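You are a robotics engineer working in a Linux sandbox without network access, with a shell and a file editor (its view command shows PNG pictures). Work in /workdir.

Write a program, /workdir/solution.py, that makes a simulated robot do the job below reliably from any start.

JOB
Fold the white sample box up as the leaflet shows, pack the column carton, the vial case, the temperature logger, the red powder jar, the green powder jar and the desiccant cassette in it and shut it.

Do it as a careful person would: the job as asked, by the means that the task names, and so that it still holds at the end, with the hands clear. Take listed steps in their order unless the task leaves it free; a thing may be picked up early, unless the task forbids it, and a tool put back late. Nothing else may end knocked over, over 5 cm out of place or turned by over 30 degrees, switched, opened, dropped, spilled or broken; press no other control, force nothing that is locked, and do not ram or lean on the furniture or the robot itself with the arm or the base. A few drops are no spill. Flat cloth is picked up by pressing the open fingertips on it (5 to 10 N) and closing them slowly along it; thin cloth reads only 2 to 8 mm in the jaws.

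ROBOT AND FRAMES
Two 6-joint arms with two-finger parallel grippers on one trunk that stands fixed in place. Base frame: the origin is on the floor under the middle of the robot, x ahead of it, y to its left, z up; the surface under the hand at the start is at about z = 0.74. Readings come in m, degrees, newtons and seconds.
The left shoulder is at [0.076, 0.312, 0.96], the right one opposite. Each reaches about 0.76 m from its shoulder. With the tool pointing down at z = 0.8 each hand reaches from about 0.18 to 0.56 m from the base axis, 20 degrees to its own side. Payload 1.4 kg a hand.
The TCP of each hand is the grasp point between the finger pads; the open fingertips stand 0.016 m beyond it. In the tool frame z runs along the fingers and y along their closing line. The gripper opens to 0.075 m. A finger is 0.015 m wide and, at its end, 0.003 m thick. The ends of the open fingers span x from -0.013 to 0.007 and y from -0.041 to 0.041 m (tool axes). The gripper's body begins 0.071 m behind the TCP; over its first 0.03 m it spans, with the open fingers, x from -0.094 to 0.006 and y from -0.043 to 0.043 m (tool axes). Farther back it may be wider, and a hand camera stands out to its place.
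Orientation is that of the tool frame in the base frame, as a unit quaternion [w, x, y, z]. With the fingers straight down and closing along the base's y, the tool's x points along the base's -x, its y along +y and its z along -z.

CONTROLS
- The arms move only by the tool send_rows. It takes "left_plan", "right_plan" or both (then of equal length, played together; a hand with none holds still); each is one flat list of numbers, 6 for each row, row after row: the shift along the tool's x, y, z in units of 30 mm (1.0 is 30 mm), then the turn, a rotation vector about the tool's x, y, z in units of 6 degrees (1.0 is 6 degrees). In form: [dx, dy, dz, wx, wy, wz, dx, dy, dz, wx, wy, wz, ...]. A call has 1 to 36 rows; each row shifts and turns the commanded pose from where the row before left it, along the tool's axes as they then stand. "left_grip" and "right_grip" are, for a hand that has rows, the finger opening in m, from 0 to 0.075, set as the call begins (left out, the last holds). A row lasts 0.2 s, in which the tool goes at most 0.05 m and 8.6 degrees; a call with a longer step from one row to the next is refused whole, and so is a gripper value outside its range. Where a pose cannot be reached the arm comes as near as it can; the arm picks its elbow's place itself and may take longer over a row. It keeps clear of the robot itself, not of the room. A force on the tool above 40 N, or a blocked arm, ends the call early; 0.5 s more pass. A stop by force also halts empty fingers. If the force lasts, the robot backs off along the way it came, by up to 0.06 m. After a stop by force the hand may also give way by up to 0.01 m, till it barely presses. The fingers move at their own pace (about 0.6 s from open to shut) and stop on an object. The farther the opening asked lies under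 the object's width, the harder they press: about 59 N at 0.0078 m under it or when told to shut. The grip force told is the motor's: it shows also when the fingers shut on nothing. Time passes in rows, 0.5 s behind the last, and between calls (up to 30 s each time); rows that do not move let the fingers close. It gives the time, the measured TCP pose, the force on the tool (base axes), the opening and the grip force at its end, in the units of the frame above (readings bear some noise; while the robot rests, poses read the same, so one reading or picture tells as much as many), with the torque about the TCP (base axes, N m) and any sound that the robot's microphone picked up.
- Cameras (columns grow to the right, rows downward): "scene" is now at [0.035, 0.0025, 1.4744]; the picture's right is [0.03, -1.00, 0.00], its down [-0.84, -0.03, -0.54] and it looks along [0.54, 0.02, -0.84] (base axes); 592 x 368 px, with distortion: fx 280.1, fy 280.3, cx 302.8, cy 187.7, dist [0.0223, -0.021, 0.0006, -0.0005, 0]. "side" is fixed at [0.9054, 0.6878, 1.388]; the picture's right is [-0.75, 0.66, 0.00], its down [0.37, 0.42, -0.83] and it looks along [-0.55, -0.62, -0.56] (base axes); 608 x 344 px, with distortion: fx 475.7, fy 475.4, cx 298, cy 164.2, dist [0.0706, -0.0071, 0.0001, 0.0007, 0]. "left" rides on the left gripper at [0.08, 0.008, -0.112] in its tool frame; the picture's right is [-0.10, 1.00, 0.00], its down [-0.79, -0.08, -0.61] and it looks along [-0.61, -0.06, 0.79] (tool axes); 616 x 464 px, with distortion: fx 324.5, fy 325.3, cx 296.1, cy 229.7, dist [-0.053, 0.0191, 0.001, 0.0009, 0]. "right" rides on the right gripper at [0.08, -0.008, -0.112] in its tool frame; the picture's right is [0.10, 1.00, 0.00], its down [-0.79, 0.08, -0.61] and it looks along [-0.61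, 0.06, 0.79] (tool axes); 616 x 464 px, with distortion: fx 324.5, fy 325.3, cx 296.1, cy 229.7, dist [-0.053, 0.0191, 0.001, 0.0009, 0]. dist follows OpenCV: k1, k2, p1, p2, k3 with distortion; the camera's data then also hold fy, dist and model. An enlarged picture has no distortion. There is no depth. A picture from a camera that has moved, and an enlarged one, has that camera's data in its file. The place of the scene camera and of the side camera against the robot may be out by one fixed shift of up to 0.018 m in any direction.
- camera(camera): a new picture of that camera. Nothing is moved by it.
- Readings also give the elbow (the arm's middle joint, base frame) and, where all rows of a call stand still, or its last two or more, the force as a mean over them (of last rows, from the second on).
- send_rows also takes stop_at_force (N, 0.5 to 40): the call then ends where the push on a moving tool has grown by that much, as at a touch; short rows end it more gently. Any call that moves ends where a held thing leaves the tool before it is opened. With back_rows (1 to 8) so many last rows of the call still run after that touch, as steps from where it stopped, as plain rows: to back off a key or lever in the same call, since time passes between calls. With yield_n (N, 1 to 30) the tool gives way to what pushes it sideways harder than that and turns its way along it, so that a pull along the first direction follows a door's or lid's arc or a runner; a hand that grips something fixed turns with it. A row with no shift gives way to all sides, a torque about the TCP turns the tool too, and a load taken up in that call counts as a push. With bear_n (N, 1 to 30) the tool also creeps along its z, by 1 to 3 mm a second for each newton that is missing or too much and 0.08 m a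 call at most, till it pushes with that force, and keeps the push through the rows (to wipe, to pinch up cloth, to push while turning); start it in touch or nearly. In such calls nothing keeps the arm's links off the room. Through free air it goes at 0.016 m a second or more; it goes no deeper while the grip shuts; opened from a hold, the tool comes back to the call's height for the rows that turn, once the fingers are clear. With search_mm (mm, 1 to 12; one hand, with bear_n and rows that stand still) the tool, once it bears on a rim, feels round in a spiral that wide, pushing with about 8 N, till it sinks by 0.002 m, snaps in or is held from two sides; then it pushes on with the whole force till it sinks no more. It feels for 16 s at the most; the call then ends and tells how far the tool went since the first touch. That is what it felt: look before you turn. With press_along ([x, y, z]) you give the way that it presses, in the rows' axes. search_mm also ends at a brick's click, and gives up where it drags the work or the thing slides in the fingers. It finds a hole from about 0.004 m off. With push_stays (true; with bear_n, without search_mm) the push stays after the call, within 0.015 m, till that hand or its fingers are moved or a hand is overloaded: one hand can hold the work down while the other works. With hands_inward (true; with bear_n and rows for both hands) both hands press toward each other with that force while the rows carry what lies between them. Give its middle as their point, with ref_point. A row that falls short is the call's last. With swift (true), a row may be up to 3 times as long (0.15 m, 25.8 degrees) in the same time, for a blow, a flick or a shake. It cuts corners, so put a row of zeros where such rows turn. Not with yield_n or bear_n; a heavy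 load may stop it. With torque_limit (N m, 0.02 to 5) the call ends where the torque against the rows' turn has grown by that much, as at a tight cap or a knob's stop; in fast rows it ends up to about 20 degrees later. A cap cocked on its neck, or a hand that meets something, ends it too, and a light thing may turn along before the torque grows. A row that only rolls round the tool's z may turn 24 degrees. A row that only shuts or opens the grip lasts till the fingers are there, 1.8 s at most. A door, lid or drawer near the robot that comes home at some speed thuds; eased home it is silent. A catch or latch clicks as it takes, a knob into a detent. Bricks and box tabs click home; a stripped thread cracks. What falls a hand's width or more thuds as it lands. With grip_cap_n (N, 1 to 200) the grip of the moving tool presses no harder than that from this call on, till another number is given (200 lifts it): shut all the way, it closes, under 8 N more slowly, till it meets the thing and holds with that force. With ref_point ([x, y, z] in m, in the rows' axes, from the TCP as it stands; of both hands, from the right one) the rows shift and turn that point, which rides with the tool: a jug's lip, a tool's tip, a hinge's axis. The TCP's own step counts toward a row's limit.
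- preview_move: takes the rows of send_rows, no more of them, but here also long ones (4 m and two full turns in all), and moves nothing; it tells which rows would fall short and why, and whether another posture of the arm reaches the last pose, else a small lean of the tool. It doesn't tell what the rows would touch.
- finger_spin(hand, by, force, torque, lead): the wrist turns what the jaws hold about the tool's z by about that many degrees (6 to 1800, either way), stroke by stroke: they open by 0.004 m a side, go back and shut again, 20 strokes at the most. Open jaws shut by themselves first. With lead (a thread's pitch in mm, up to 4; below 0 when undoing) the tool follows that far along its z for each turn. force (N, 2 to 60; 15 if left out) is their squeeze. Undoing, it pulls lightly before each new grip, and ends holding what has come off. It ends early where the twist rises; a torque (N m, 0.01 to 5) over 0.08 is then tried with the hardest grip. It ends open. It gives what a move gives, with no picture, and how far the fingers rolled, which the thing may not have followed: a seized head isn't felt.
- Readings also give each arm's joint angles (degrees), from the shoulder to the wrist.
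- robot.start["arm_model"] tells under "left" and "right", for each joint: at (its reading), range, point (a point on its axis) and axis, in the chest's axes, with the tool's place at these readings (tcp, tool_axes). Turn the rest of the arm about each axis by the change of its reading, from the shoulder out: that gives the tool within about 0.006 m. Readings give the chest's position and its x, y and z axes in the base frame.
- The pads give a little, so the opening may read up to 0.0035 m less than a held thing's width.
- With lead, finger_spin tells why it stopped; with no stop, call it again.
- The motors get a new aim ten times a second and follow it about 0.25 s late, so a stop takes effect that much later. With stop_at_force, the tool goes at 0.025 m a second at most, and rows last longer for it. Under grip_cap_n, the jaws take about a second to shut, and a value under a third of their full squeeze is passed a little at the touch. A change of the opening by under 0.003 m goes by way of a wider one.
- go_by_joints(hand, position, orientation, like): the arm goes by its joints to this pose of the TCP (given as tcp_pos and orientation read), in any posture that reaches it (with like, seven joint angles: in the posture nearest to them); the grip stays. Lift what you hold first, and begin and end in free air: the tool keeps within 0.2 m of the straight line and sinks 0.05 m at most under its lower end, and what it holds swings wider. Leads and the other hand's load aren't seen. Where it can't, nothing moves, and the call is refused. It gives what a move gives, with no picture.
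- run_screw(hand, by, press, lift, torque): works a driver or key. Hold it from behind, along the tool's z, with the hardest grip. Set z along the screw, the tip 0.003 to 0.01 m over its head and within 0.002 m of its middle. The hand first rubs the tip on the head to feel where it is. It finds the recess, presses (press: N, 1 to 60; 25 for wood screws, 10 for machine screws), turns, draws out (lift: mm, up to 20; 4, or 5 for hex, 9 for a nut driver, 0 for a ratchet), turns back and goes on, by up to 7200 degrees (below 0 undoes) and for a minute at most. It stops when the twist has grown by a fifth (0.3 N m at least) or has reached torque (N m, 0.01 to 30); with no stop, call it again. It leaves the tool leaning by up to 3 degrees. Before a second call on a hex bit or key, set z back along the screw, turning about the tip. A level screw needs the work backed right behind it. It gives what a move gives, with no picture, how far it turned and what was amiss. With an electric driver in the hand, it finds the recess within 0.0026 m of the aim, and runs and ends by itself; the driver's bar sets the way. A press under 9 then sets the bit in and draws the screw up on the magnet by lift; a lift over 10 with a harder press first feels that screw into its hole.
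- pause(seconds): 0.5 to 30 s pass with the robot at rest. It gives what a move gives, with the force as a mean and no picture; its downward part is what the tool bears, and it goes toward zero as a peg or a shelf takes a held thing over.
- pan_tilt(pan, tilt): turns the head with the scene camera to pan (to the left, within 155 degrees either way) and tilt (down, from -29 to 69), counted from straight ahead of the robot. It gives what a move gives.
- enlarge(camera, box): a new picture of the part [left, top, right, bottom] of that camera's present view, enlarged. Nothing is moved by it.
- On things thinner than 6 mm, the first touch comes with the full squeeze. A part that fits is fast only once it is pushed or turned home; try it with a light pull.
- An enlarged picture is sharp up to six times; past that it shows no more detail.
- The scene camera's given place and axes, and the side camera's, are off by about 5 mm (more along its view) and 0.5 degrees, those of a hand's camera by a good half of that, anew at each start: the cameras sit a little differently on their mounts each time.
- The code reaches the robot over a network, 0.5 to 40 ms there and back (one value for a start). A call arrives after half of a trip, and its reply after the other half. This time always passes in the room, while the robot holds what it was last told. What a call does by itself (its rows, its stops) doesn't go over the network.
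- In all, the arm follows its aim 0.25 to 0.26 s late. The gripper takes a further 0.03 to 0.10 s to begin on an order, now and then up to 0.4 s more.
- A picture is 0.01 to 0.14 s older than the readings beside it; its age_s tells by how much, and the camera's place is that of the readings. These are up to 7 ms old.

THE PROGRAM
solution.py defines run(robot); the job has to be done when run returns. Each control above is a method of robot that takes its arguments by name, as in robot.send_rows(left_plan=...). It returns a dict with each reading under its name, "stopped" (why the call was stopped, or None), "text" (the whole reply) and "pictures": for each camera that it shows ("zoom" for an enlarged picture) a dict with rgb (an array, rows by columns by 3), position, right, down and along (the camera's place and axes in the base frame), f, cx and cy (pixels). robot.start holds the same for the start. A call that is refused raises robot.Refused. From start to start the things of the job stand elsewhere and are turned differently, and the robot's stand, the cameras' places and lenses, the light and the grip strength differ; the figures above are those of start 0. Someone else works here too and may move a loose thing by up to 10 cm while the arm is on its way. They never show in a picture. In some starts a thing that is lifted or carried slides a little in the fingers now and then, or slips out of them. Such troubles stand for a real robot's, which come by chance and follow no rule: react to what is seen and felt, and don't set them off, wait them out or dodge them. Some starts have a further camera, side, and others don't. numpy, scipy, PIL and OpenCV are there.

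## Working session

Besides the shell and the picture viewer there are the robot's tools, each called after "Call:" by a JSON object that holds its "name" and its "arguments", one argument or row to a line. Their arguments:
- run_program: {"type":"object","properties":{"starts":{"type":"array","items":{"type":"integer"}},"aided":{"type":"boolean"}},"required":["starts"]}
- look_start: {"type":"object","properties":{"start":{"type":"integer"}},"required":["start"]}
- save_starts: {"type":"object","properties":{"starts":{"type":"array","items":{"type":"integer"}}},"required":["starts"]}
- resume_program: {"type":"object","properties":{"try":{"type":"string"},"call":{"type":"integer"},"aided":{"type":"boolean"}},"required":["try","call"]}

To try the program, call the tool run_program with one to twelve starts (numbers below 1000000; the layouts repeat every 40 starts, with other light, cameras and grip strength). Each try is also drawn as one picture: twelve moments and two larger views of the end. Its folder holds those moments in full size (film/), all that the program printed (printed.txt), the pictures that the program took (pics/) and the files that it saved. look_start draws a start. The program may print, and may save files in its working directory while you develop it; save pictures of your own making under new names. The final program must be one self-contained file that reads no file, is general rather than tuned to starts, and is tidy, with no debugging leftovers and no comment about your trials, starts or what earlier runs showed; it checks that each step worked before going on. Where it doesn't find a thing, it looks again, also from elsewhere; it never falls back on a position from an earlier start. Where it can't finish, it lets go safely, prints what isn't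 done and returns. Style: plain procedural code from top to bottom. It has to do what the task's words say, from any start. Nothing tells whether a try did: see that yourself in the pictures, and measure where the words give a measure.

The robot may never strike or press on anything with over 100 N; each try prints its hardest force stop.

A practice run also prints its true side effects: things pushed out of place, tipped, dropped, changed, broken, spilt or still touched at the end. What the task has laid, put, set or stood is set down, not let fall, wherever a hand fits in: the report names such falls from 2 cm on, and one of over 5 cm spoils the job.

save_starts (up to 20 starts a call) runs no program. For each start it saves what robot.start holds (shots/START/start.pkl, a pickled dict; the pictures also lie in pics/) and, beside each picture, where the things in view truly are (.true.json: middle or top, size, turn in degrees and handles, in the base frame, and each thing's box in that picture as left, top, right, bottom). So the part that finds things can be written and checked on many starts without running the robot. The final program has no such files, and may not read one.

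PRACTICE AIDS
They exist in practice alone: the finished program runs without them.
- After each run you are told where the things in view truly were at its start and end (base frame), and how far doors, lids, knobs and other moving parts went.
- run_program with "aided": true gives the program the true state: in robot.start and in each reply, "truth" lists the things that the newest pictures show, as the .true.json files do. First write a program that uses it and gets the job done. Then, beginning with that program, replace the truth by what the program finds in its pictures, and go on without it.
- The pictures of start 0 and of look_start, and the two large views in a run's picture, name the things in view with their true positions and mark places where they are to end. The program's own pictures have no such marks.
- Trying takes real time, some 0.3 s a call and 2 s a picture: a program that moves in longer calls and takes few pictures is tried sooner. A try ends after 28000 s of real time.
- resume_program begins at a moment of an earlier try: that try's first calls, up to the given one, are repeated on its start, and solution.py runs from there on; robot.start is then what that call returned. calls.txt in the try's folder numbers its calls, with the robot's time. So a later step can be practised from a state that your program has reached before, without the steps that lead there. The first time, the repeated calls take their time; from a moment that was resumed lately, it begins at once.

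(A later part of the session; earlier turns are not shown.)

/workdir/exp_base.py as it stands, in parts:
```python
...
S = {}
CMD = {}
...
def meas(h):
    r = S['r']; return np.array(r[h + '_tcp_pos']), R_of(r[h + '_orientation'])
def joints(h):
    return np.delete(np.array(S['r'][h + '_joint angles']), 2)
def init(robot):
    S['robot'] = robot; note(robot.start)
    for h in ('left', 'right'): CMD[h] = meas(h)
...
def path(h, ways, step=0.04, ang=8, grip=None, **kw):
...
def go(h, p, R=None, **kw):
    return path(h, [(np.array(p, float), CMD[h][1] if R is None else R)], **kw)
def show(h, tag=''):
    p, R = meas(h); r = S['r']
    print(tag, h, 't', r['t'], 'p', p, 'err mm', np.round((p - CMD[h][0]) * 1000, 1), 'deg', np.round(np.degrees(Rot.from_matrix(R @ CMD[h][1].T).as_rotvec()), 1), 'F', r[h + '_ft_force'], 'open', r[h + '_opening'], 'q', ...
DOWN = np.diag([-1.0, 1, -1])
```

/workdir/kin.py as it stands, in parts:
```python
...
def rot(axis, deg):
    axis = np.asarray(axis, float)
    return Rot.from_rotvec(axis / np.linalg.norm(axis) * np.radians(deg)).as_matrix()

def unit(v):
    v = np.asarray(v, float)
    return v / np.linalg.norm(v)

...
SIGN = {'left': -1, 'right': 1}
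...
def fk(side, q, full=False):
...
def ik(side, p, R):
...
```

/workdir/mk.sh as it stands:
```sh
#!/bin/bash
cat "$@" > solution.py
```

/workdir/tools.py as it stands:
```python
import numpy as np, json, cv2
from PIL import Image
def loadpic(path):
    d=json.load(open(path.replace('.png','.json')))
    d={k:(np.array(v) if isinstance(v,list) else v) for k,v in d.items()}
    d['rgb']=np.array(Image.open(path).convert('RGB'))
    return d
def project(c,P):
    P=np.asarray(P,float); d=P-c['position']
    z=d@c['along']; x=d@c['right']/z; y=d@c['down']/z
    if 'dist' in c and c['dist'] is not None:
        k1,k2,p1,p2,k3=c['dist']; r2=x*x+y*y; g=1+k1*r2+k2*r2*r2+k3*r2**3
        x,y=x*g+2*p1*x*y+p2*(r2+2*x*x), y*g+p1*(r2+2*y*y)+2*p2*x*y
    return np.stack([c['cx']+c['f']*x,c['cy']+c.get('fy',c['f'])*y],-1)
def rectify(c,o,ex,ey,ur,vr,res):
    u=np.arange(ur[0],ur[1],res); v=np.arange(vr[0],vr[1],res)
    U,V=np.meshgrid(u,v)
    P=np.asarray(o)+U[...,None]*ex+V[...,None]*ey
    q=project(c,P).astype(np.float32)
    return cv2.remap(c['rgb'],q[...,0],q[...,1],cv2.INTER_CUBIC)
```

View /workdir/v/a.png

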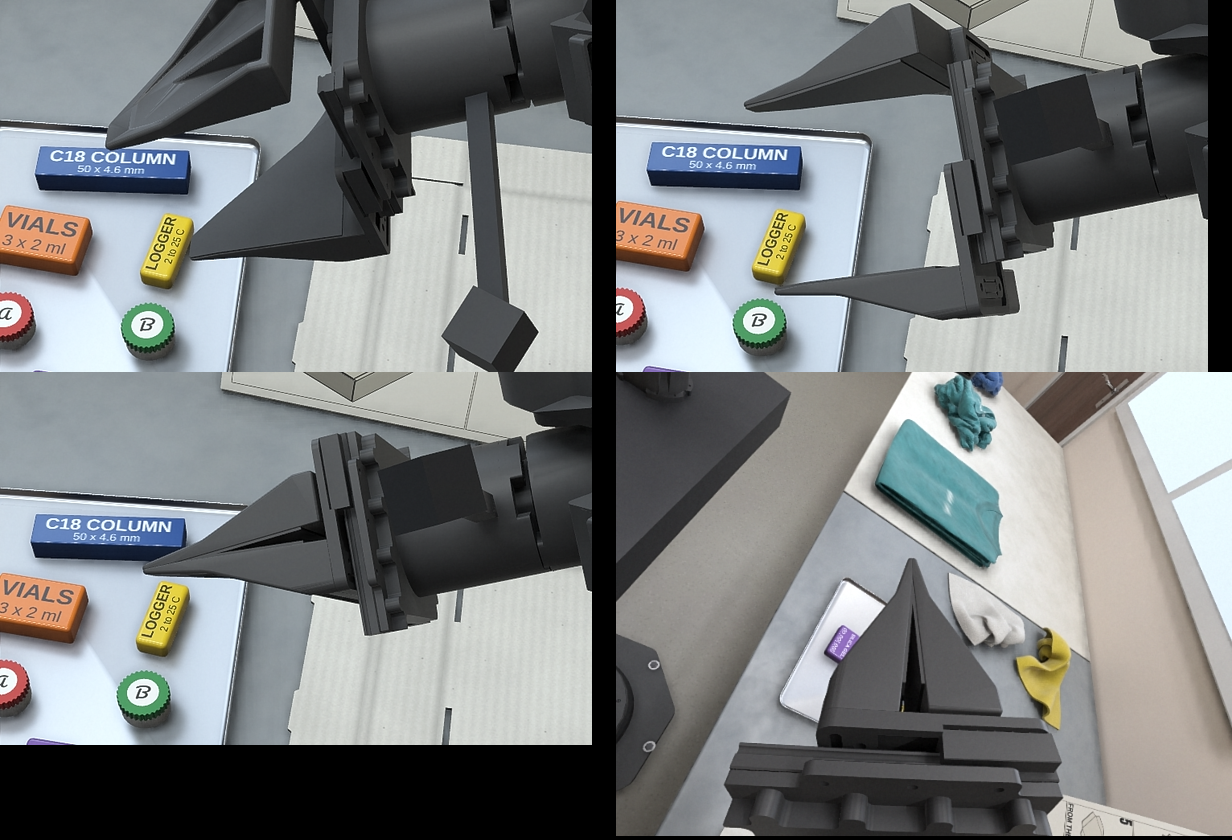

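```bash
cd /workdir
cat >> exp_base.py <<'EOF'
LOG = open('log.txt', 'w')
def print(*a):
    LOG.write(' '.join(str(x) for x in a) + '\n'); LOG.flush()
def truth_box(r):
    for t in r['truth']:
        if t['name'] == 'white sample box':
            return np.array(t['centre']), rot(Z, t['yaw'] - 180)
def angles(r):
    return {t['name'][17:]: t['now'] for t in r.get('truth', []) if 'now' in t}
EOF
cat > e2.py <<'EOF'
def run(robot):
    init(robot)
    c, B = truth_box(robot.start)
    rng = np.random.default_rng(1)
    data = []
    for h, n in (('right', 26), ('left', 10)):
        k = 0
        while k < n:
            R = rot(X, rng.uniform(-35, 35) - (25 if h == 'left' else 0)) @ rot(Y, rng.uniform(-35, 25)) @ rot(Z, rng.uniform(-90, 90)) @ DOWN
            tgt = c + B @ np.array([rng.uniform(-.08, .08), rng.uniform(-.2, .1) if h == 'right' else rng.uniform(0, .15), 0])
            ray = unit(R @ np.array([-0.45, 0, 0.89]))
            if ray[2] > -0.6: continue
            cam = tgt - ray * rng.uniform(0.22, 0.33)
            p = cam - R @ np.array([0.08, 0, -0.112])
            q, m = ik(h, p, R)
            if m < 8 or p[2] < 0.81 or p[0] < 0.25 or p[0] > c[0] + 0.12: continue
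            k += 1
            q0 = joints(h)
            path(h, [fk(h, q0 + (q - q0) * t) for t in (0.25, 0.5, 0.75, 1)])
            show(h)
            r = robot.camera(camera=h)
            pic = r['pictures'][h]
            data.append(dict(h=h, q=joints(h), q0=q0, pose=meas(h), cmd=CMD[h], F=S['r'][h + '_ft_force'], pic={k: v for k, v in pic.items()}))
        go(h, [0.12, -0.55 * SIGN[h], 1.0], rot(Z, -60 * SIGN[h]) @ DOWN)
    pickle.dump((c, B, data), open('data.pkl', 'wb'))
EOF
./mk.sh kin.py exp_base.py e2.py
```

```text
(no output)
```

Call:
{"name": "run_program", "arguments": {
  "starts": [1,16],
  "aided": true
}}

```text
start 1: the program ran to its end; ended at 97 s after 74 calls; force stops 0; side effects: none; picture: runs/004_start1/film.png
truly, at the start (base frame, m): white sample box middle [0.371, -0.174, 0.741], turned 164.0 degrees; column carton middle [0.503, 0.162, 0.754], turned -82.0 degrees; white sample box inside top [0.371, -0.176, 0.743], turned 164.0 degrees; vial case middle [0.43, 0.198, 0.754], turned -91.0 degrees; temperature logger middle [0.438, 0.105, 0.752], turned -5.0 degrees; red powder jar middle [0.358, 0.2, 0.754], turned -85.0 degrees; green powder jar middle [0.366, 0.101, 0.754], turned -85.0 degrees; desiccant cassette middle [0.304, 0.146, 0.753], turned -90.0 degrees; steel sample tray middle [0.404, 0.154, 0.746], turned -85.0 degrees; white sample box right front ear middle [0.28, -0.032, 0.741], turned to -0.0 degrees (shut 90.0, open 0.0); white sample box right side middle [0.25, -0.141, 0.741], turned to 0.0 degrees (shut 90.0, open 0.0); white sample box front wall middle [0.401, -0.067, 0.741], turned to -0.0 degrees (shut 90.0, open 0.0); white sample box wall top middle [0.408, -0.041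, 0.741], turned to -0.0 degrees (shut 90.0, open 0.0); white sample box inner wall middle [0.415, -0.015, 0.741], turned to -0.0 degrees (shut 90.0, open 0.0); white sample box right back ear middle [0.221, -0.247, 0.741], turned to 0.0 degrees (shut 90.0, open 0.0); white sample box back wall middle [0.341, -0.281, 0.741], turned to -0.0 degrees (shut 90.0, open 0.0)
truly, at the end (base frame, m): white sample box middle [0.371, -0.174, 0.741], turned 164.0 degrees; column carton middle [0.503, 0.162, 0.754], turned -82.0 degrees; white sample box inside top [0.371, -0.176, 0.743], turned 164.0 degrees; vial case middle [0.43, 0.198, 0.754], turned -91.0 degrees; temperature logger middle [0.438, 0.105, 0.752], turned -5.0 degrees; red powder jar middle [0.358, 0.2, 0.754], turned -85.0 degrees; green powder jar middle [0.366, 0.101, 0.754], turned -85.0 degrees; desiccant cassette middle [0.304, 0.146, 0.753], turned -90.0 degrees; white sample box lid flap middle [0.286, -0.48, 0.741], turned to 0.0 degrees (shut 90.0, open 0.0); white sample box right lid wing middle [0.201, -0.355, 0.741], turned to 0.0 degrees (shut 90.0, open 0.0); white sample box lid middle [0.313, -0.383, 0.741], turned to -0.0 degrees (shut 90.0, open 0.0); folded teal scrub top middle [0.418, 0.636, 0.769], turned -89.0 degrees; folded teal scrub top middle [0.435, 0.641, 0.749], turned -91.0 degrees; white sample box right back ear middle [0.221, -0.247, 0.741], turned to 0.0 degrees (shut 90.0, open 0.0); white sample box left lid wing middle [0.424, -0.417, 0.741], turned to 0.0 degrees (shut 90.0, open 0.0); white sample box back wall middle [0.341, -0.281, 0.741], turned to -0.0 degrees (shut 90.0, open 0.0)
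truly, parts that move: white sample box right front ear turns from 90 (shut) to 0 (open) degrees: -0 at the start, -0 to -0 on the way, -0 at the end; white sample box right side turns from 90 (shut) to 0 (open) degrees: 0 at the start, 0 to 0 on the way, 0 at the end; white sample box front wall turns from 90 (shut) to 0 (open) degrees: -0 at the start, -0 to -0 on the way, -0 at the end; white sample box wall top turns from 90 (shut) to 0 (open) degrees: -0 at the start, -0 to -0 on the way, -0 at the end; white sample box inner wall turns from 90 (shut) to 0 (open) degrees: -0 at the start, -0 to -0 on the way, -0 at the end; white sample box right back ear turns from 90 (shut) to 0 (open) degrees: 0 at the start, 0 to 0 on the way, 0 at the end; white sample box back wall turns from 90 (shut) to 0 (open) degrees: -0 at the start, -0 to -0 on the way, -0 at the end; white sample box lid turns from 90 (shut) to 0 (open) degrees: -0 at the start, -0 to -0 on the way, -0 at the end

start 16: the program ran to its end; ended at 95 s after 74 calls; force stops 0; side effects: none; picture: runs/004_start16/film.png
truly, at the start (base frame, m): white sample box middle [0.394, -0.183, 0.741], turned 170.0 degrees; column carton middle [0.474, 0.171, 0.754], turned -86.0 degrees; white sample box inside top [0.394, -0.185, 0.743], turned 170.0 degrees; vial case middle [0.403, 0.212, 0.754], turned -95.0 degrees; temperature logger middle [0.405, 0.118, 0.752], turned -9.0 degrees; red powder jar middle [0.331, 0.218, 0.754], turned -89.0 degrees; green powder jar middle [0.333, 0.118, 0.754], turned -89.0 degrees; desiccant cassette middle [0.274, 0.167, 0.753], turned -94.0 degrees; steel sample tray middle [0.374, 0.169, 0.746], turned -89.0 degrees; white sample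 box right front ear middle [0.289, -0.051, 0.741], turned to -0.0 degrees (shut 90.0, open 0.0); white sample box right side middle [0.27, -0.162, 0.741], turned to 0.0 degrees (shut 90.0, open 0.0); white sample box front wall middle [0.413, -0.074, 0.741], turned to -0.0 degrees (shut 90.0, open 0.0); white sample box wall top middle [0.417, -0.047, 0.741], turned to -0.0 degrees (shut 90.0, open 0.0); white sample box inner wall middle [0.422, -0.021, 0.741], turned to -0.0 degrees (shut 90.0, open 0.0); white sample box right back ear middle [0.252, -0.271, 0.741], turned to 0.0 degrees (shut 90.0, open 0.0); white sample box back wall middle [0.375, -0.293, 0.741], turned to -0.0 degrees (shut 90.0, open 0.0)
truly, at the end (base frame, m): white sample box middle [0.394, -0.183, 0.741], turned 170.0 degrees; column carton middle [0.474, 0.171, 0.754], turned -86.0 degrees; white sample box inside top [0.394, -0.185, 0.743], turned 170.0 degrees; vial case middle [0.403, 0.212, 0.754], turned -95.0 degrees; temperature logger middle [0.405, 0.118, 0.752], turned -9.0 degrees; red powder jar middle [0.331, 0.218, 0.754], turned -89.0 degrees; green powder jar middle [0.333, 0.118, 0.754], turned -89.0 degrees; desiccant cassette middle [0.274, 0.167, 0.753], turned -94.0 degrees; white sample box right lid wing middle [0.243, -0.38, 0.741], turned to 0.0 degrees (shut 90.0, open 0.0); white sample box lid flap middle [0.341, -0.496, 0.741], turned to 0.0 degrees (shut 90.0, open 0.0); folded teal scrub top middle [0.419, 0.636, 0.769], turned -89.0 degrees; white sample box lid middle [0.358, -0.397, 0.741], turned to 0.0 degrees (shut 90.0, open 0.0); folded teal scrub top middle [0.436, 0.641, 0.749], turned -91.0 degrees; white sample box right back ear middle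 [0.252, -0.271, 0.741], turned to 0.0 degrees (shut 90.0, open 0.0); white sample box back wall middle [0.375, -0.293, 0.741], turned to -0.0 degrees (shut 90.0, open 0.0)
truly, parts that move: white sample box right front ear turns from 90 (shut) to 0 (open) degrees: -0 at the start, -0 to -0 on the way, -0 at the end; white sample box right side turns from 90 (shut) to 0 (open) degrees: 0 at the start, 0 to 0 on the way, 0 at the end; white sample box front wall turns from 90 (shut) to 0 (open) degrees: -0 at the start, -0 to -0 on the way, -0 at the end; white sample box wall top turns from 90 (shut) to 0 (open) degrees: -0 at the start, -0 to -0 on the way, -0 at the end; white sample box inner wall turns from 90 (shut) to 0 (open) degrees: -0 at the start, -0 to -0 on the way, -0 at the end; white sample box right back ear turns from 90 (shut) to 0 (open) degrees: 0 at the start, 0 to 0 on the way, 0 at the end; white sample box back wall turns from 90 (shut) to 0 (open) degrees: -0 at the start, -0 to -0 on the way, -0 at the end; white sample box right lid wing turns from 90 (shut) to 0 (open) degrees: 0 at the start, 0 to 0 on the way, 0 at the end
```

```bash
cd /workdir; ls runs; ls runs/*_start1/; cut -c1-200 runs/*_start1/log.txt | head -12
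```

```text
002_start0
003_start0
004_start1
004_start16
calls.txt
data.pkl
film
film.png
log.txt
pics
printed.txt
solution.py
 right t 2.2 p [ 0.3172 -0.2744  0.8643] err mm [2.3 2.5 2.9] deg [ 0.7 -0.6 -0. ] F [0.4, -0.9, -0.1] open 0.0751 q [  5.4  21.6 108.3  62.9  99.8  43.2]
 right t 5.1 p [ 0.2528 -0.418   0.8947] err mm [-2.4 -0.4 -0.1] deg [-0.6  0.1 -0. ] F [-0.6, 1.8, -0.3] open 0.0751 q [-37.   24.5 103.1  79.5  71.  -51.5]
 right t 7.5 p [ 0.3444 -0.1513  0.8795] err mm [-0.4 -1.   1.9] deg [ 0.8 -0.1 -0.1] F [-0.7, -1.2, -0.3] open 0.0751 q [19.8 34.5 87.1 70.3 74.8  0. ]
 right t 10.4 p [ 0.3085 -0.1545  0.9044] err mm [ 0.1  0.3 -1.5] deg [-0.3  0.3  0.3] F [1.2, 1.1, -0.7] open 0.0751 q [ 12.1 -10.4 139.4  27.9  72.2  70.5]
 right t 14.9 p [ 0.3358 -0.1752  0.8278] err mm [-1.2 -0.1  0.9] deg [ 0.5 -0.3 -0.9] F [-2.2, -1.4, 0.9] open 0.0751 q [ 40.2  33.4 105.3  52.6 112.2 -29.1]
 right t 18.7 p [ 0.3013 -0.2574  0.8357] err mm [-0.2  1.2 -0.7] deg [0.2 0.6 0.3] F [0.2, 0.6, 0.1] open 0.0751 q [ 20.    6.1 133.3  36.5 115.7  49. ]
 right t 21.3 p [ 0.3543 -0.116   0.8961] err mm [-0.  -1.7  1.9] deg [ 0.  -0.3 -0.5] F [-2.8, -1.9, -1.3] open 0.0751 q [32.4 39.7 73.1 78.6 92.5  6.2]
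 right t 23.4 p [ 0.2951 -0.1059  0.8296] err mm [ 0.7 -0.4  0.1] deg [-0.4 -0.1 -0.1] F [1.1, 0.8, -0.3] open 0.0751 q [ 30.2   6.6 137.3  12.6  79.9  27.3]
 right t 25.6 p [ 0.3015 -0.1757  0.8526] err mm [-1.1 -0.7  1.3] deg [ 0.5  0.2 -0. ] F [0.8, -1.5, -0.9] open 0.0751 q [ 37.2  17.6 116.   51.9 117.6  49.9]
 right t 27.7 p [ 0.3291 -0.2887  0.8349] err mm [-1.2 -0.8  0.7] deg [-0.3 -0.5 -0.3] F [-0.1, 0.0, -1.1] open 0.0751 q [-11.7  29.4 109.3  54.7  69.    8.4]
 right t 29.1 p [ 0.273  -0.2608  0.8328] err mm [-0.3 -1.3 -2.3] deg [-0.1  0.5 -0.4] F [2.5, -0.7, -0.4] open 0.0751 q [ -8.1  18.5 126.4  47.   62.4 -12.2]
 right t 32.0 p [ 0.3078 -0.1087  0.8766] err mm [-0.9  0.9  0.2] deg [ 1.1  0.  -0.2] F [-0.4, -0.8, -0.1] open 0.0751 q [ 48.1  36.2  87.6  71.9 109.6  -1.3]
```

```bash
cd /workdir; cat > flatfit.py <<'EOF'
import numpy as np, cv2
from scipy.ndimage import map_coordinates
from scipy.spatial.transform import Rotation as Rot
from tools import project
HALF = [(0,188.5),(39,188.5),(40,191.3),(72,191.3),(73,188.5),(97,188.5),(100,141.4),(100,136),(103,136),None,
        (105,143.6),(138.5,143.6),(148.3,124),(148.3,85),None,(150,84.6),(150,-84.6),None,(148.3,-85),(148.3,-121),(138.5,-141),(105,-141),None,
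        (99,-144),(108,-148),(124,-164),(138,-188),(138,-280),(99,-296),None,(93,-302.5),(81,-343),(0,-343)]
def segs(half=HALF):
    out=[]
    for a,b in zip(half[:-1],half[1:]):
        if a is None or b is None: continue
        out.append((a,b))
    return out
def samples(step=4.0):
    P=[];N=[];I=[]
    for i,(a,b) in enumerate(segs()):
        a=np.array(a,float);b=np.array(b,float);L=np.linalg.norm(b-a)
        if L<8: continue
        t=(b-a)/L; n=np.array([-t[1],t[0]])
        for s in np.arange(3,L-2,step):
            for m in (1,-1):
                p=a+t*s; P.append([m*p[0],p[1],1.3]); N.append([m*n[0],n[1],0]); I.append(i)
    return np.array(P)/1000,np.array(N),np.array(I)
def measure(cam,g,P,N,reach):
    q=project(cam,P); T=np.cross(N,[0,0,1]); tq=project(cam,P+T*0.001)-q; nq=project(cam,P+N*0.001)-q
    n=np.stack([tq[:,1],-tq[:,0]],1); n/=np.linalg.norm(n,axis=1)[:,None]; n*=np.sign((n*nq).sum(1))[:,None]
    s=np.arange(-reach-3,reach+3.01,0.5)
    pts=q[:,None]+s[None,:,None]*n[:,None]
    H,W=g.shape
    ok=(q[:,0]>4)&(q[:,0]<W-5)&(q[:,1]>4)&(q[:,1]<H-5)&((P-cam['position'])@cam['along']>0.05)
    v=map_coordinates(g,[pts[...,1],pts[...,0]],order=1,mode='nearest')
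    d=v[:,:-2]-v[:,2:]
    d[:,:5]=0; d[:,-5:]=0
    k=np.argmax(d,1); i=np.arange(len(k)); k=np.clip(k,6,d.shape[1]-7)
    a,b,c=d[i,k-1],d[i,k],d[i,k+1]
    off=s[k+1]+0.5*np.clip(0.5*(a-c)/np.minimum(a-2*b+c,-1e-6),-1,1)
    inside=v[i,k+1-5]; outside=v[i,k+1+6]
    ok&=(b>8)&(outside>0.42*inside)&(inside>120)
    return q+off[:,None]*n,n,ok
def moved(cam,x,piv):
    R=Rot.from_rotvec(x[3:]).as_matrix(); c=dict(cam)
    c['position']=piv+R@(cam['position']-piv)+x[:3]
    for k in ('right','down','along'): c[k]=R@cam[k]
    return c
def fit_cam(cam,c,B,piv,reaches=(30,20,12,6,3,2)):
    P,N,I=samples(); P=c+P@B.T; N=N@B.T
    g=cv2.GaussianBlur(cam['rgb'].astype(np.float32).mean(2),(0,0),0.7)
    x=np.zeros(6); sig=np.array([.01]*3+[.06]*3)
    for reach in reaches:
      for rep in range(2):
        m,n,ok=measure(moved(cam,x,piv),g,P,N,reach)
        for it in range(6):
            f=lambda x:((project(moved(cam,x,piv),P[ok])-m[ok])*n[ok]).sum(1)
            r=f(x); J=np.stack([(f(x+e*1e-5)-r)/1e-5 for e in np.eye(6)],1)
            sc=max(reach/4,0.5); w=1/(1+(r/sc)**2)**2/sc**2
            H=J.T@(J*w[:,None])+np.diag(1/sig**2)
            x=x-np.linalg.solve(H,J.T@(w*r)+x/sig**2)
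    return x,r,ok,I,moved(cam,x,piv),H
EOF
cat > a2.py <<'EOF'
import pickle,sys,glob
from flatfit import *
from kin import *
from PIL import Image
np.set_printoptions(suppress=True,linewidth=200,precision=1)
for run in sys.argv[1:]:
    c,B,data=pickle.load(open(run+'/data.pkl','rb')); c=np.array([c[0],c[1],0.7413])
    out=[];ims=[]
    for d in data:
        x,r,ok,I,cam,H=fit_cam(d['pic'],c,B,d['pose'][0])
        good=np.abs(r)<1
        print(d['h'][0],d['q'],'tip mm',x[:3]*1000,'deg',np.degrees(x[3:]),ok.sum(),good.sum(),'%.2f'%np.std(r[good]))
        out.append(dict(h=d['h'],q=d['q'],q0=d['q0'],x=x,H=H,pose=d['pose'],cmd=d['cmd'],r=r,I=I[ok],n=good.sum(),cam=cam))
        im=d['pic']['rgb'].copy(); P,N,_=samples(); P=c+P@B.T
        for q in project(d['pic'],P): cv2.circle(im,(int(round(q[0])),int(round(q[1]))),1,(255,0,0),-1)
        for q in project(cam,P): cv2.circle(im,(int(round(q[0])),int(round(q[1]))),1,(0,200,0),-1)
        ims.append(im)
    pickle.dump(out,open(run+'/fit.pkl','wb'))
    Image.fromarray(np.vstack([np.hstack(ims[0:3]),np.hstack(ims[3:6])])).save('v/a.png')
EOF
python3 a2.py runs/004_start1
```

```text
r [  5.4  21.6 108.3  62.9  99.8  43.2] tip mm [1.1 2.  2. ] deg [ 1.4  0.1 -0.2] 154 140 0.23
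r [-37.   24.5 103.1  79.5  71.  -51.5] tip mm [-0.  -3.7  1.8] deg [ 0.7 -1.8 -0.4] 246 232 0.37
r [19.8 34.5 87.1 70.3 74.8  0. ] tip mm [ 1.5 -1.   2. ] deg [ 1.8 -0.5  0.1] 117 117 0.27
r [ 12.1 -10.4 139.4  27.9  72.2  70.5] tip mm [0.3 0.5 6.8] deg [0.5 0.3 0.8] 179 175 0.26
r [ 40.2  33.4 105.3  52.6 112.2 -29.1] tip mm [-1.8 -1.7 -1.8] deg [ 0.9  0.9 -0.3] 92 92 0.21
r [ 20.    6.1 133.3  36.5 115.7  49. ] tip mm [-2.5  3.1  1.3] deg [0.8 1.  0.4] 148 143 0.24
r [32.4 39.7 73.1 78.6 92.5  6.2] tip mm [-1.3  1.8 -0. ] deg [ 1.1 -0.4 -0.4] 156 150 0.42
r [ 30.2   6.6 137.3  12.6  79.9  27.3] tip mm [-2.4 -0.5  2.3] deg [0.4 0.1 1.1] 123 117 0.26Traceback (most recent call last):
  File "/workdir/a2.py", line 15, in <module>
    for q in project(d['pic'],P): cv2.circle(im,(int(round(q[0])),int(round(q[1]))),1,(255,0,0),-1)
                                  ~~~~~~~~~~^^^^^^^^^^^^^^^^^^^^^^^^^^^^^^^^^^^^^^^^^^^^^^^^^^^^^^^
cv2.error: OpenCV(4.12.0) :-1: error: (-5:Bad argument) in function 'circle'
> Overload resolution failed:
>  - Can't parse 'center'. Sequence item with index 0 has a wrong type
>  - Can't parse 'center'. Sequence item with index 0 has a wrong type
```

View /workdir/v/a.png

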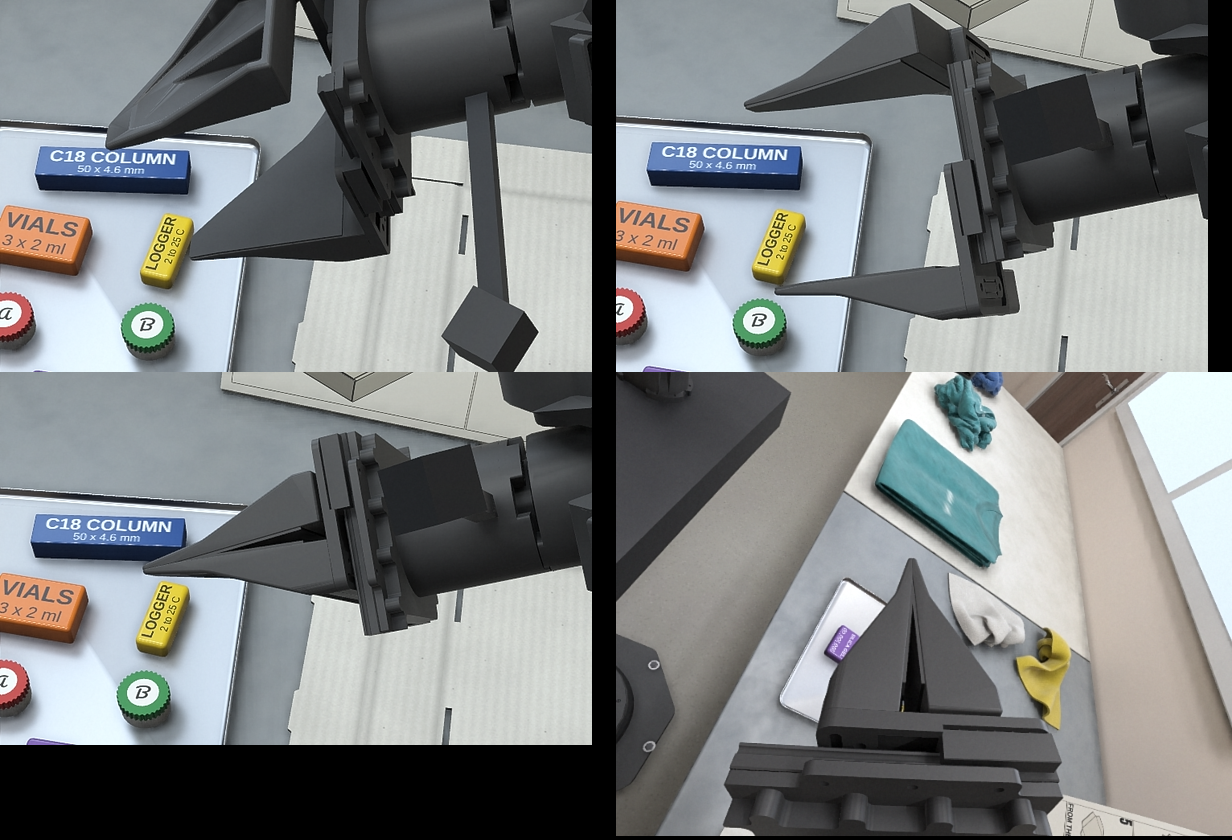

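```bash
cd /workdir; sed -i 's/for q in project(d\[.pic.\],P):/for q in np.clip(project(d["pic"],P),-999,999):/; s/for q in project(cam,P):/for q in np.clip(project(cam,P),-999,999):/' a2.py; python3 a2.py runs/004_start1 runs/004_start16
```

```text
r [  5.4  21.6 108.3  62.9  99.8  43.2] tip mm [1.1 2.  2. ] deg [ 1.4  0.1 -0.2] 154 140 0.23
r [-37.   24.5 103.1  79.5  71.  -51.5] tip mm [-0.  -3.7  1.8] deg [ 0.7 -1.8 -0.4] 246 232 0.37
r [19.8 34.5 87.1 70.3 74.8  0. ] tip mm [ 1.5 -1.   2. ] deg [ 1.8 -0.5  0.1] 117 117 0.27
r [ 12.1 -10.4 139.4  27.9  72.2  70.5] tip mm [0.3 0.5 6.8] deg [0.5 0.3 0.8] 179 175 0.26
r [ 40.2  33.4 105.3  52.6 112.2 -29.1] tip mm [-1.8 -1.7 -1.8] deg [ 0.9  0.9 -0.3] 92 92 0.21
r [ 20.    6.1 133.3  36.5 115.7  49. ] tip mm [-2.5  3.1  1.3] deg [0.8 1.  0.4] 148 143 0.24
r [32.4 39.7 73.1 78.6 92.5  6.2] tip mm [-1.3  1.8 -0. ] deg [ 1.1 -0.4 -0.4] 156 150 0.42
r [ 30.2   6.6 137.3  12.6  79.9  27.3] tip mm [-2.4 -0.5  2.3] deg [0.4 0.1 1.1] 123 117 0.26
r [ 37.2  17.6 116.   51.9 117.6  49.9] tip mm [-3.   3.5  0.4] deg [ 0.7  1.1 -0.2] 149 149 0.20
r [-11.7  29.4 109.3  54.7  69.    8.4] tip mm [-2.   0.6  4.4] deg [ 0.7 -1.5 -0.5] 126 121 0.30
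r [ -8.1  18.5 126.4  47.   62.4 -12.2] tip mm [ 0.9 -2.   3.1] deg [ 1.2 -1.1 -0.3] 147 142 0.32
r [ 48.1  36.2  87.6  71.9 109.6  -1.3] tip mm [-0.7  1.2 -1.1] deg [ 1.   1.2 -0.1] 150 143 0.25
r [ 32.8  -9.9 152.6   8.9  89.9  55.3] tip mm [-3.1  0.7  1.9] deg [0.  0.2 1.2] 145 145 0.28
r [-24.1  27.  110.3  59.9  61.4 -64.1] tip mm [7.7 0.6 1.6] deg [-0.7  0.4  1.6] 127 96 0.37
r [-30.   -4.6 137.   42.4  74.8  -7.4] tip mm [-2.2  0.6  4.8] deg [ 0.9 -0.9  0.6] 178 175 0.27
r [-20.3  19.  108.8  62.2  67.8 -77. ] tip mm [-0.  -3.8  1.4] deg [ 1.2 -1.6 -0.3] 212 198 0.23
r [ 32.6  30.7  86.5  72.2 106.2  54. ] tip mm [-0.4  2.6  1.8] deg [ 1.   0.8 -0.1] 182 176 0.29
r [-15.   29.  106.9  49.8  75.1  22.6] tip mm [-0.8 -1.2  5.1] deg [ 0.9 -0.9  0.1] 113 104 0.23
r [ 17.7  20.8 118.4  44.3 113.7  81.4] tip mm [-0.4  0.6 -0.2] deg [ 0.9  1.  -0. ] 143 135 0.24
r [-38.9  23.9 122.4  37.4  59.8  50.1] tip mm [-3.9 -4.7  5.9] deg [ 0.5 -2.7  0.7] 91 86 0.33
r [-17.7  24.6 117.2  59.5  62.7   3.7] tip mm [ 1.6 -1.9  2.8] deg [ 1.3 -1.8 -0.5] 198 172 0.29
r [ -6.6  24.7 118.5  28.6  62.7  73.1] tip mm [-1.1 -1.1  5.8] deg [ 0.5 -1.   0.1] 82 80 0.19
r [ 26.1  15.4 113.9  56.9 104.1  16.8] tip mm [ 0.3 -2.1  2.8] deg [ 1.5  1.2 -0.1] 189 176 0.32
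r [30.4 25.8 93.2 60.6 85.4 75.5] tip mm [2.9 0.6 3.2] deg [0.6 0.3 0.5] 177 156 0.21
r [  9.9 -15.8 142.5  37.9 107.7 -53.4] tip mm [-2.5 -0.6  1. ] deg [0.9 1.  0.5] 135 121 0.25
r [ -1.1  -4.1 127.1  53.5  90.5   2.4] tip mm [-1.7 -0.7  3.7] deg [1.2 0.1 0.7] 227 203 0.30
l [33.4 51.1 74.8 49.2 46.2 30.8] tip mm [ 3.3  2.7 -6.3] deg [ 2.4  0.2 -0.6] 212 191 0.28
l [ 32.3  30.4 115.1  17.9  60.2  35.5] tip mm [ 2.5  3.9 -4.8] deg [ 2.4  0.7 -0.7] 223 203 0.27
l [40.4 48.2 71.8 41.6 65.7 22.5] tip mm [ 2.8  4.3 -5.6] deg [ 2.5 -0.1 -0.1] 180 173 0.23
l [ 36.4  34.7  86.   39.1  78.1 -27.3] tip mm [ 2.   1.3 -4.7] deg [ 2.3  0.3 -0.3] 304 287 0.30
l [ 61.4  26.5 103.2  29.4  99.  100.2] tip mm [ 5.   4.7 -6.5] deg [2.8 0.1 0.1] 165 158 0.22
l [50.7 47.4 63.4 53.6 89.3 36.9] tip mm [ 1.2  4.5 -7.7] deg [ 2.2 -0.8 -0.4] 146 138 0.23
l [ 46.6  20.3 135.  -14.5  72.6  63.2] tip mm [ 1.2  5.2 -6.7] deg [ 2.6  0.2 -0.3] 184 180 0.20
l [28.2 56.4 60.6 61.9 60.7 51. ] tip mm [ 5.4  0.6 -2.9] deg [ 2.5  1.5 -0.8] 136 133 0.24
l [ 12.8  35.2 105.6  36.9  39.3  20.8] tip mm [ 2.   1.  -2.7] deg [ 2.  1. -1.] 223 221 0.24
l [42.2 60.4 52.4 62.4 56.8 24.2] tip mm [ 3.5  3.6 -7.3] deg [ 2.4 -0.2 -0.4] 210 192 0.29
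r [ 11.1  -9.1 144.8  28.9  70.3   7. ] tip mm [-2.2 -2.4  4.9] deg [-1.5 -2.1  2.6] 186 174 0.26
r [  2.9  29.   97.9  65.9 100.8  40.3] tip mm [0.7 1.6 6.6] deg [-0.4 -0.7  3.3] 150 134 0.23
r [17.6 37.1 82.8 72.4 76.2 -1.9] tip mm [ 3.8 -1.7  4.4] deg [ 0.  -1.8  3.1] 108 107 0.28
r [ -2.4  -8.5 140.1  42.3  63.9  40.8] tip mm [-3.1 -0.9  5.8] deg [-1.9 -1.9  2.5] 244 228 0.32
r [  9.5  -6.9 136.5  27.8  70.8  68.4] tip mm [-1.1 -0.7  6.6] deg [-2.3 -1.7  1.7] 184 178 0.23
r [ 36.3  35.4 101.7  52.6 112.5 -33.5] tip mm [-0.5  5.3  5.6] deg [-1.2 -1.1  2.6] 91 91 0.19
r [ 15.7  12.5 125.9  35.5 115.2  44. ] tip mm [-2.1  4.1  8.6] deg [-1.6  0.4  2.6] 149 143 0.21
r [ 26.6   7.9 135.8  13.6  78.1  24.4] tip mm [-0.5 -2.6  6. ] deg [-1.7 -2.2  2.3] 130 123 0.26
r [ 33.   21.1 111.3  50.9 117.9  45.4] tip mm [-0.1  6.2  8.6] deg [-1.4 -0.   2.4] 157 153 0.20
r [-12.2  35.7  98.8  59.2  69.4   7.9] tip mm [-2.1 -4.   4.8] deg [-1.  -2.   3.1] 117 110 0.30
r [-10.6  23.9 118.3  50.9  62.9 -14.6] tip mm [-0.  -4.7  3.2] deg [-1.  -2.   2.8] 176 164 0.34
r [ 45.1  36.8  86.5  71.5 110.8  -4.5] tip mm [ 6.9  4.3 11.7] deg [-0.3  1.3  2.9] 139 137 0.26
r [ 27.6  -7.5 150.8   8.4  87.4  50.5] tip mm [ 10.7   5.  -20.8] deg [ 3.  -2.9  2.5] 119 99 0.28
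r [-23.3  33.4  99.7  63.8  61.  -63.3] tip mm [-0.8 -5.8  2.8] deg [-1.1 -1.9  3.3] 206 203 0.31
r [-27.6   4.5 128.1  41.3  75.2  -4.8] tip mm [-5.7 -2.5  7.9] deg [-1.6 -0.3  3. ] 178 174 0.26
r [-19.8  25.5  99.4  64.5  67.8 -76.7] tip mm [-0.4 -4.8  4.3] deg [-1.2 -1.3  2.9] 227 209 0.25
r [ 30.5  34.5  80.   73.8 106.7  51.5] tip mm [-0.6  5.4  8.4] deg [-0.7 -0.7  3.1] 184 169 0.20
r [-14.4  35.1  95.6  54.   74.8  23. ] tip mm [-2.8 -2.6  6.7] deg [-1.5 -1.3  2.8] 113 105 0.21
r [ 36.4  -6.2 144.   40.  128.9  -2.5] tip mm [-2.2  4.3 10.3] deg [-1.8  0.6  1.8] 248 231 0.32
r [ 15.1  25.5 110.5  45.7 114.6  78.3] tip mm [-1.   4.   7.4] deg [-1.5 -0.   2.9] 163 152 0.23
r [ 36.8 -26.4 164.7  17.4 114.9 104.1] tip mm [-3.2 -6.4 -6.2] deg [-4.3 -1.7  3.8] 107 75 0.38
r [-35.2  29.8 113.   38.8  59.5  54.5] tip mm [-9.3 -3.4  2.8] deg [-2.3 -2.6  3.1] 87 80 0.29
r [-18.9  30.6 107.9  63.4  63.3   2.6] tip mm [-2.1 -4.6  3.1] deg [-0.8 -2.5  2.7] 224 191 0.36
r [ -6.4  29.8 111.3  31.6  62.8  73.2] tip mm [-0.3 -2.8  7.2] deg [-1.7 -0.   2.2] 66 65 0.19
r [ 22.4  19.4 108.2  57.2 104.8  12.9] tip mm [2.6 0.7 8.8] deg [-0.8  0.3  2.7] 186 177 0.30
r [28.4 27.  91.7 60.8 85.3 73.3] tip mm [2.1 2.4 5.7] deg [-1.4 -1.6  2.9] 176 163 0.28
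l [ 48.5  53.6  60.9  49.8 101.3   9. ] tip mm [0.2 7.2 5.9] deg [ 1.5 -0.3  1. ] 118 118 0.18
l [45.2 36.3 84.3 39.2 75.4 44.5] tip mm [-2.2  7.1  1.4] deg [ 2.2 -0.5  1. ] 194 187 0.21
l [33.4 56.6 63.7 54.6 46.3 30.6] tip mm [-0.1  7.6 -2.4] deg [ 2.6 -0.1  0.5] 229 223 0.27
l [ 33.2  32.6 111.1  18.9  60.3  36.5] tip mm [-0.4  8.5  0.2] deg [ 2.1 -0.   0.8] 271 251 0.30
l [39.4 53.6 61.7 46.9 65.6 21.6] tip mm [ 2.6  9.1 -0.4] deg [ 2.  -0.3  1.1] 200 193 0.28
l [ 35.3  37.4  81.4  41.4  77.4 -28.6] tip mm [0.3 6.7 2.2] deg [ 1.6 -0.   0.8] 319 301 0.31
l [60.2 30.2 97.7 31.1 98.2 98.9] tip mm [-1.6  4.2  2.3] deg [ 2.  -1.   1.4] 169 162 0.22
l [49.2 52.5 54.2 58.  88.8 35.5] tip mm [-3.4  4.1  5.3] deg [ 2.  -0.7  1.1] 152 149 0.28
l [ 46.2  23.6 129.7 -12.5  72.4  62.7] tip mm [-2.   8.9 -1.3] deg [ 1.8 -0.1  1.3] 169 164 0.21
l [28.  59.6 54.5 64.7 60.8 50.8] tip mm [2.9 5.1 3.8] deg [2.6 1.1 0.4] 136 131 0.22
```

```bash
cd /workdir; cat > a3.py <<'EOF'
import pickle,sys
from kin import *
from scipy.optimize import least_squares
np.set_printoptions(suppress=True,linewidth=200,precision=2)
def grav(h,q):
    p,R,pts,ax=fk(h,q,True)
    ms=[(1.25,(pts[1]+pts[2])/2,1),(0.85,(pts[2]+pts[3])/2,2),(0.46,(pts[3]+pts[4])/2,3),(0.35,pts[4],4),(0.75,pts[4]+R@np.array([0.005,0,0.08]),5)]
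    return np.array([sum(np.cross(c-pts[j],[0,0,-9.81*m])@ax[j] for m,c,k in ms if k>=j) for j in range(6)])
for run in sys.argv[1:]:
  out=pickle.load(open(run+'/fit.pkl','rb'))
  for h in ('right','left'):
    D=[d for d in out if d['h']==h and d['n']>0.85*len(d['r']) and d['n']>85]
    for d in D:
        d['qq']=ik(h,*d['pose'])[0]; d['tau']=grav(h,d['qq'])
        d['dir']=np.sign(d['q']-d['q0'])
    for mode in ('off','off+el','off+el+bl','all'):
        def res(x,raw=False):
            rs=[]
            for d in D:
                dq=x[:6].copy()
                if 'el' in mode or mode=='all': dq+=x[15:21]*d['tau']
                if 'bl' in mode or mode=='all': dq+=x[21:27]*np.tanh(d['tau']/0.05)
                if mode=='all': dq+=x[27:33]*d['dir']
                p,R=fk(h,d['qq']+dq)
                p=p+R@x[6:9]/1000; R=R@Rot.from_rotvec(np.radians(x[9:12])).as_matrix()
                Rb=rot(Z,x[14]); c0=np.array([0.38,-0.18,0]); p=Rb@(p-c0)+c0+np.array([x[12],x[13],0])/1000; R=Rb@R
                e=np.r_[p-d['pose'][0],Rot.from_matrix(R@d['pose'][1].T).as_rotvec()]-d['x']
                C=np.linalg.inv(d['H'])*2+np.diag([0.0003**2]*3+[0.001**2]*3)
                rs.append(e*np.r_[[1000]*3,[57.3]*3] if raw else np.linalg.cholesky(np.linalg.inv(C)).T@e)
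            if raw: return np.array(rs)
            return np.r_[np.concatenate(rs),x/np.r_[[3]*6,[3]*3,[.4]*3,.4,.4,.3,[2]*6,[1]*6,[1]*6]]
        s=least_squares(res,np.zeros(33),loss='soft_l1')
        x=s.x
        print(run,h,len(D),mode,'rms',np.sqrt((res(x,True)**2).mean(0)),'cost %.0f'%s.cost)
        if mode!='off+el+bl': print('    off',x[:6],'cam',x[6:12],'el',x[15:21],'bl',x[21:27] if mode=='all' else '','dir',x[27:] if mode=='all' else '')
EOF
python3 a3.py runs/004_start1 runs/004_start16
```

```text
runs/004_start1 right 24 off rms [1.13 1.48 1.06 0.26 0.43 0.27] cost 205
    off [-0.96  0.32  0.24 -0.75 -1.43 -1.52] cam [ 1.61  1.14 -5.16  0.19 -0.08 -0.04] el [0. 0. 0. 0. 0. 0.] bl  dir 
runs/004_start1 right 24 off+el rms [1.19 1.3  0.98 0.22 0.37 0.26] cost 151
    off [-0.94  0.55 -0.39  0.18 -1.32 -1.6 ] cam [ 2.1   1.36 -2.47  0.08 -0.14 -0.04] el [ 0.   -0.01 -0.07  0.7   0.21  9.08] bl  dir 
runs/004_start1 right 24 off+el+bl rms [1.23 1.31 0.95 0.22 0.36 0.25] cost 143
runs/004_start1 right 24 all rms [1.24 1.29 1.04 0.21 0.34 0.2 ] cost 115
    off [-0.95  0.42 -0.34  0.06 -1.33 -1.48] cam [ 1.67  1.22 -2.61  0.11 -0.11 -0.04] el [ 0.    0.   -0.05  0.39 -0.11  0.04] bl [ 0.    0.05 -0.04  0.11 -0.02  0.44] dir [-0.1  -0.06 -0.02 -0.01 -0.09 -0.13]
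runs/004_start1 left 10 off rms [1.34 1.09 1.58 0.2  0.34 0.26] cost 91
    off [-0.41  0.58  0.59  0.48  1.12 -0.39] cam [-1.   -1.87 -2.43 -0.67 -0.16  0.03] el [0. 0. 0. 0. 0. 0.] bl  dir 
runs/004_start1 left 10 off+el rms [1.27 1.19 1.63 0.19 0.35 0.26] cost 87
    off [-0.3   1.07  0.36  0.52  1.19 -0.36] cam [-0.94 -2.18 -2.53 -0.66 -0.08  0.03] el [-0.   -0.03 -0.02  0.12 -0.03  0.69] bl  dir 
runs/004_start1 left 10 off+el+bl rms [1.12 1.18 1.65 0.2  0.36 0.25] cost 84
runs/004_start1 left 10 all rms [1.22 0.92 1.88 0.17 0.38 0.14] cost 55
    off [-0.03 -0.56  0.35  0.92  1.2   0.05] cam [-1.11 -0.94 -0.49 -0.64 -0.11  0.01] el [-0.    0.17 -0.24  0.76 -0.42  0.14] bl [-0.   -0.06  0.04  0.13  0.11  0.56] dir [-0.15 -0.15  0.01 -0.06  0.04 -0.  ]
runs/004_start16 right 22 off rms [1.32 1.03 1.4  0.21 0.47 0.21] cost 169
    off [ 0.74  0.04  0.3  -1.01  1.39 -3.16] cam [ 1.13  0.88 -9.37 -0.19 -0.08 -0.05] el [0. 0. 0. 0. 0. 0.] bl  dir 
runs/004_start16 right 22 off+el rms [1.35 0.9  1.31 0.17 0.44 0.18] cost 130
    off [ 0.7  -0.06 -0.04 -0.19  1.46 -3.33] cam [ 1.69  1.3  -7.12 -0.33 -0.12 -0.06] el [-0.    0.02 -0.08  0.8   0.33  5.75] bl  dir 
runs/004_start16 right 22 off+el+bl rms [1.36 0.92 1.31 0.16 0.44 0.18] cost 123
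runs/004_start16 right 22 all rms [1.35 0.97 1.28 0.16 0.43 0.14] cost 110
    off [ 0.75 -0.02 -0.25 -0.07  1.45 -3.29] cam [ 1.47  1.21 -6.98 -0.29 -0.14 -0.06] el [-0.    0.03 -0.07  0.5   0.29  0.07] bl [ 0.   -0.   -0.03  0.08 -0.02  0.47] dir [-0.09 -0.06 -0.05 -0.09 -0.04 -0.03]
runs/004_start16 left 10 off rms [1.89 1.21 1.64 0.15 0.42 0.2 ] cost 71
    off [0.22 0.29 0.19 0.56 1.89 0.97] cam [ 1.81  1.32 -7.31 -0.06 -0.48 -0.03] el [0. 0. 0. 0. 0. 0.] bl  dir 
runs/004_start16 left 10 off+el rms [1.86 1.32 1.56 0.14 0.48 0.2 ] cost 65
    off [ 0.22  0.33 -0.12  0.51  1.95  1.03] cam [ 2.5   1.27 -6.92 -0.02 -0.47 -0.03] el [ 0.   -0.    0.02  0.47  0.07  0.65] bl  dir 
runs/004_start16 left 10 off+el+bl rms [1.75 1.2  1.47 0.15 0.52 0.15] cost 59
runs/004_start16 left 10 all rms [1.32 0.81 1.42 0.13 0.51 0.14] cost 32
    off [ 0.31 -0.   -0.16  0.29  1.89  0.94] cam [ 1.7   2.48 -8.99 -0.09 -0.47 -0.04] el [ 0.    0.07 -0.06  0.36  0.22 -0.01] bl [ 0.   -0.   -0.02  0.26  0.01 -0.17] dir [-0.19 -0.16 -0.08 -0.06 -0.02 -0.11]
```

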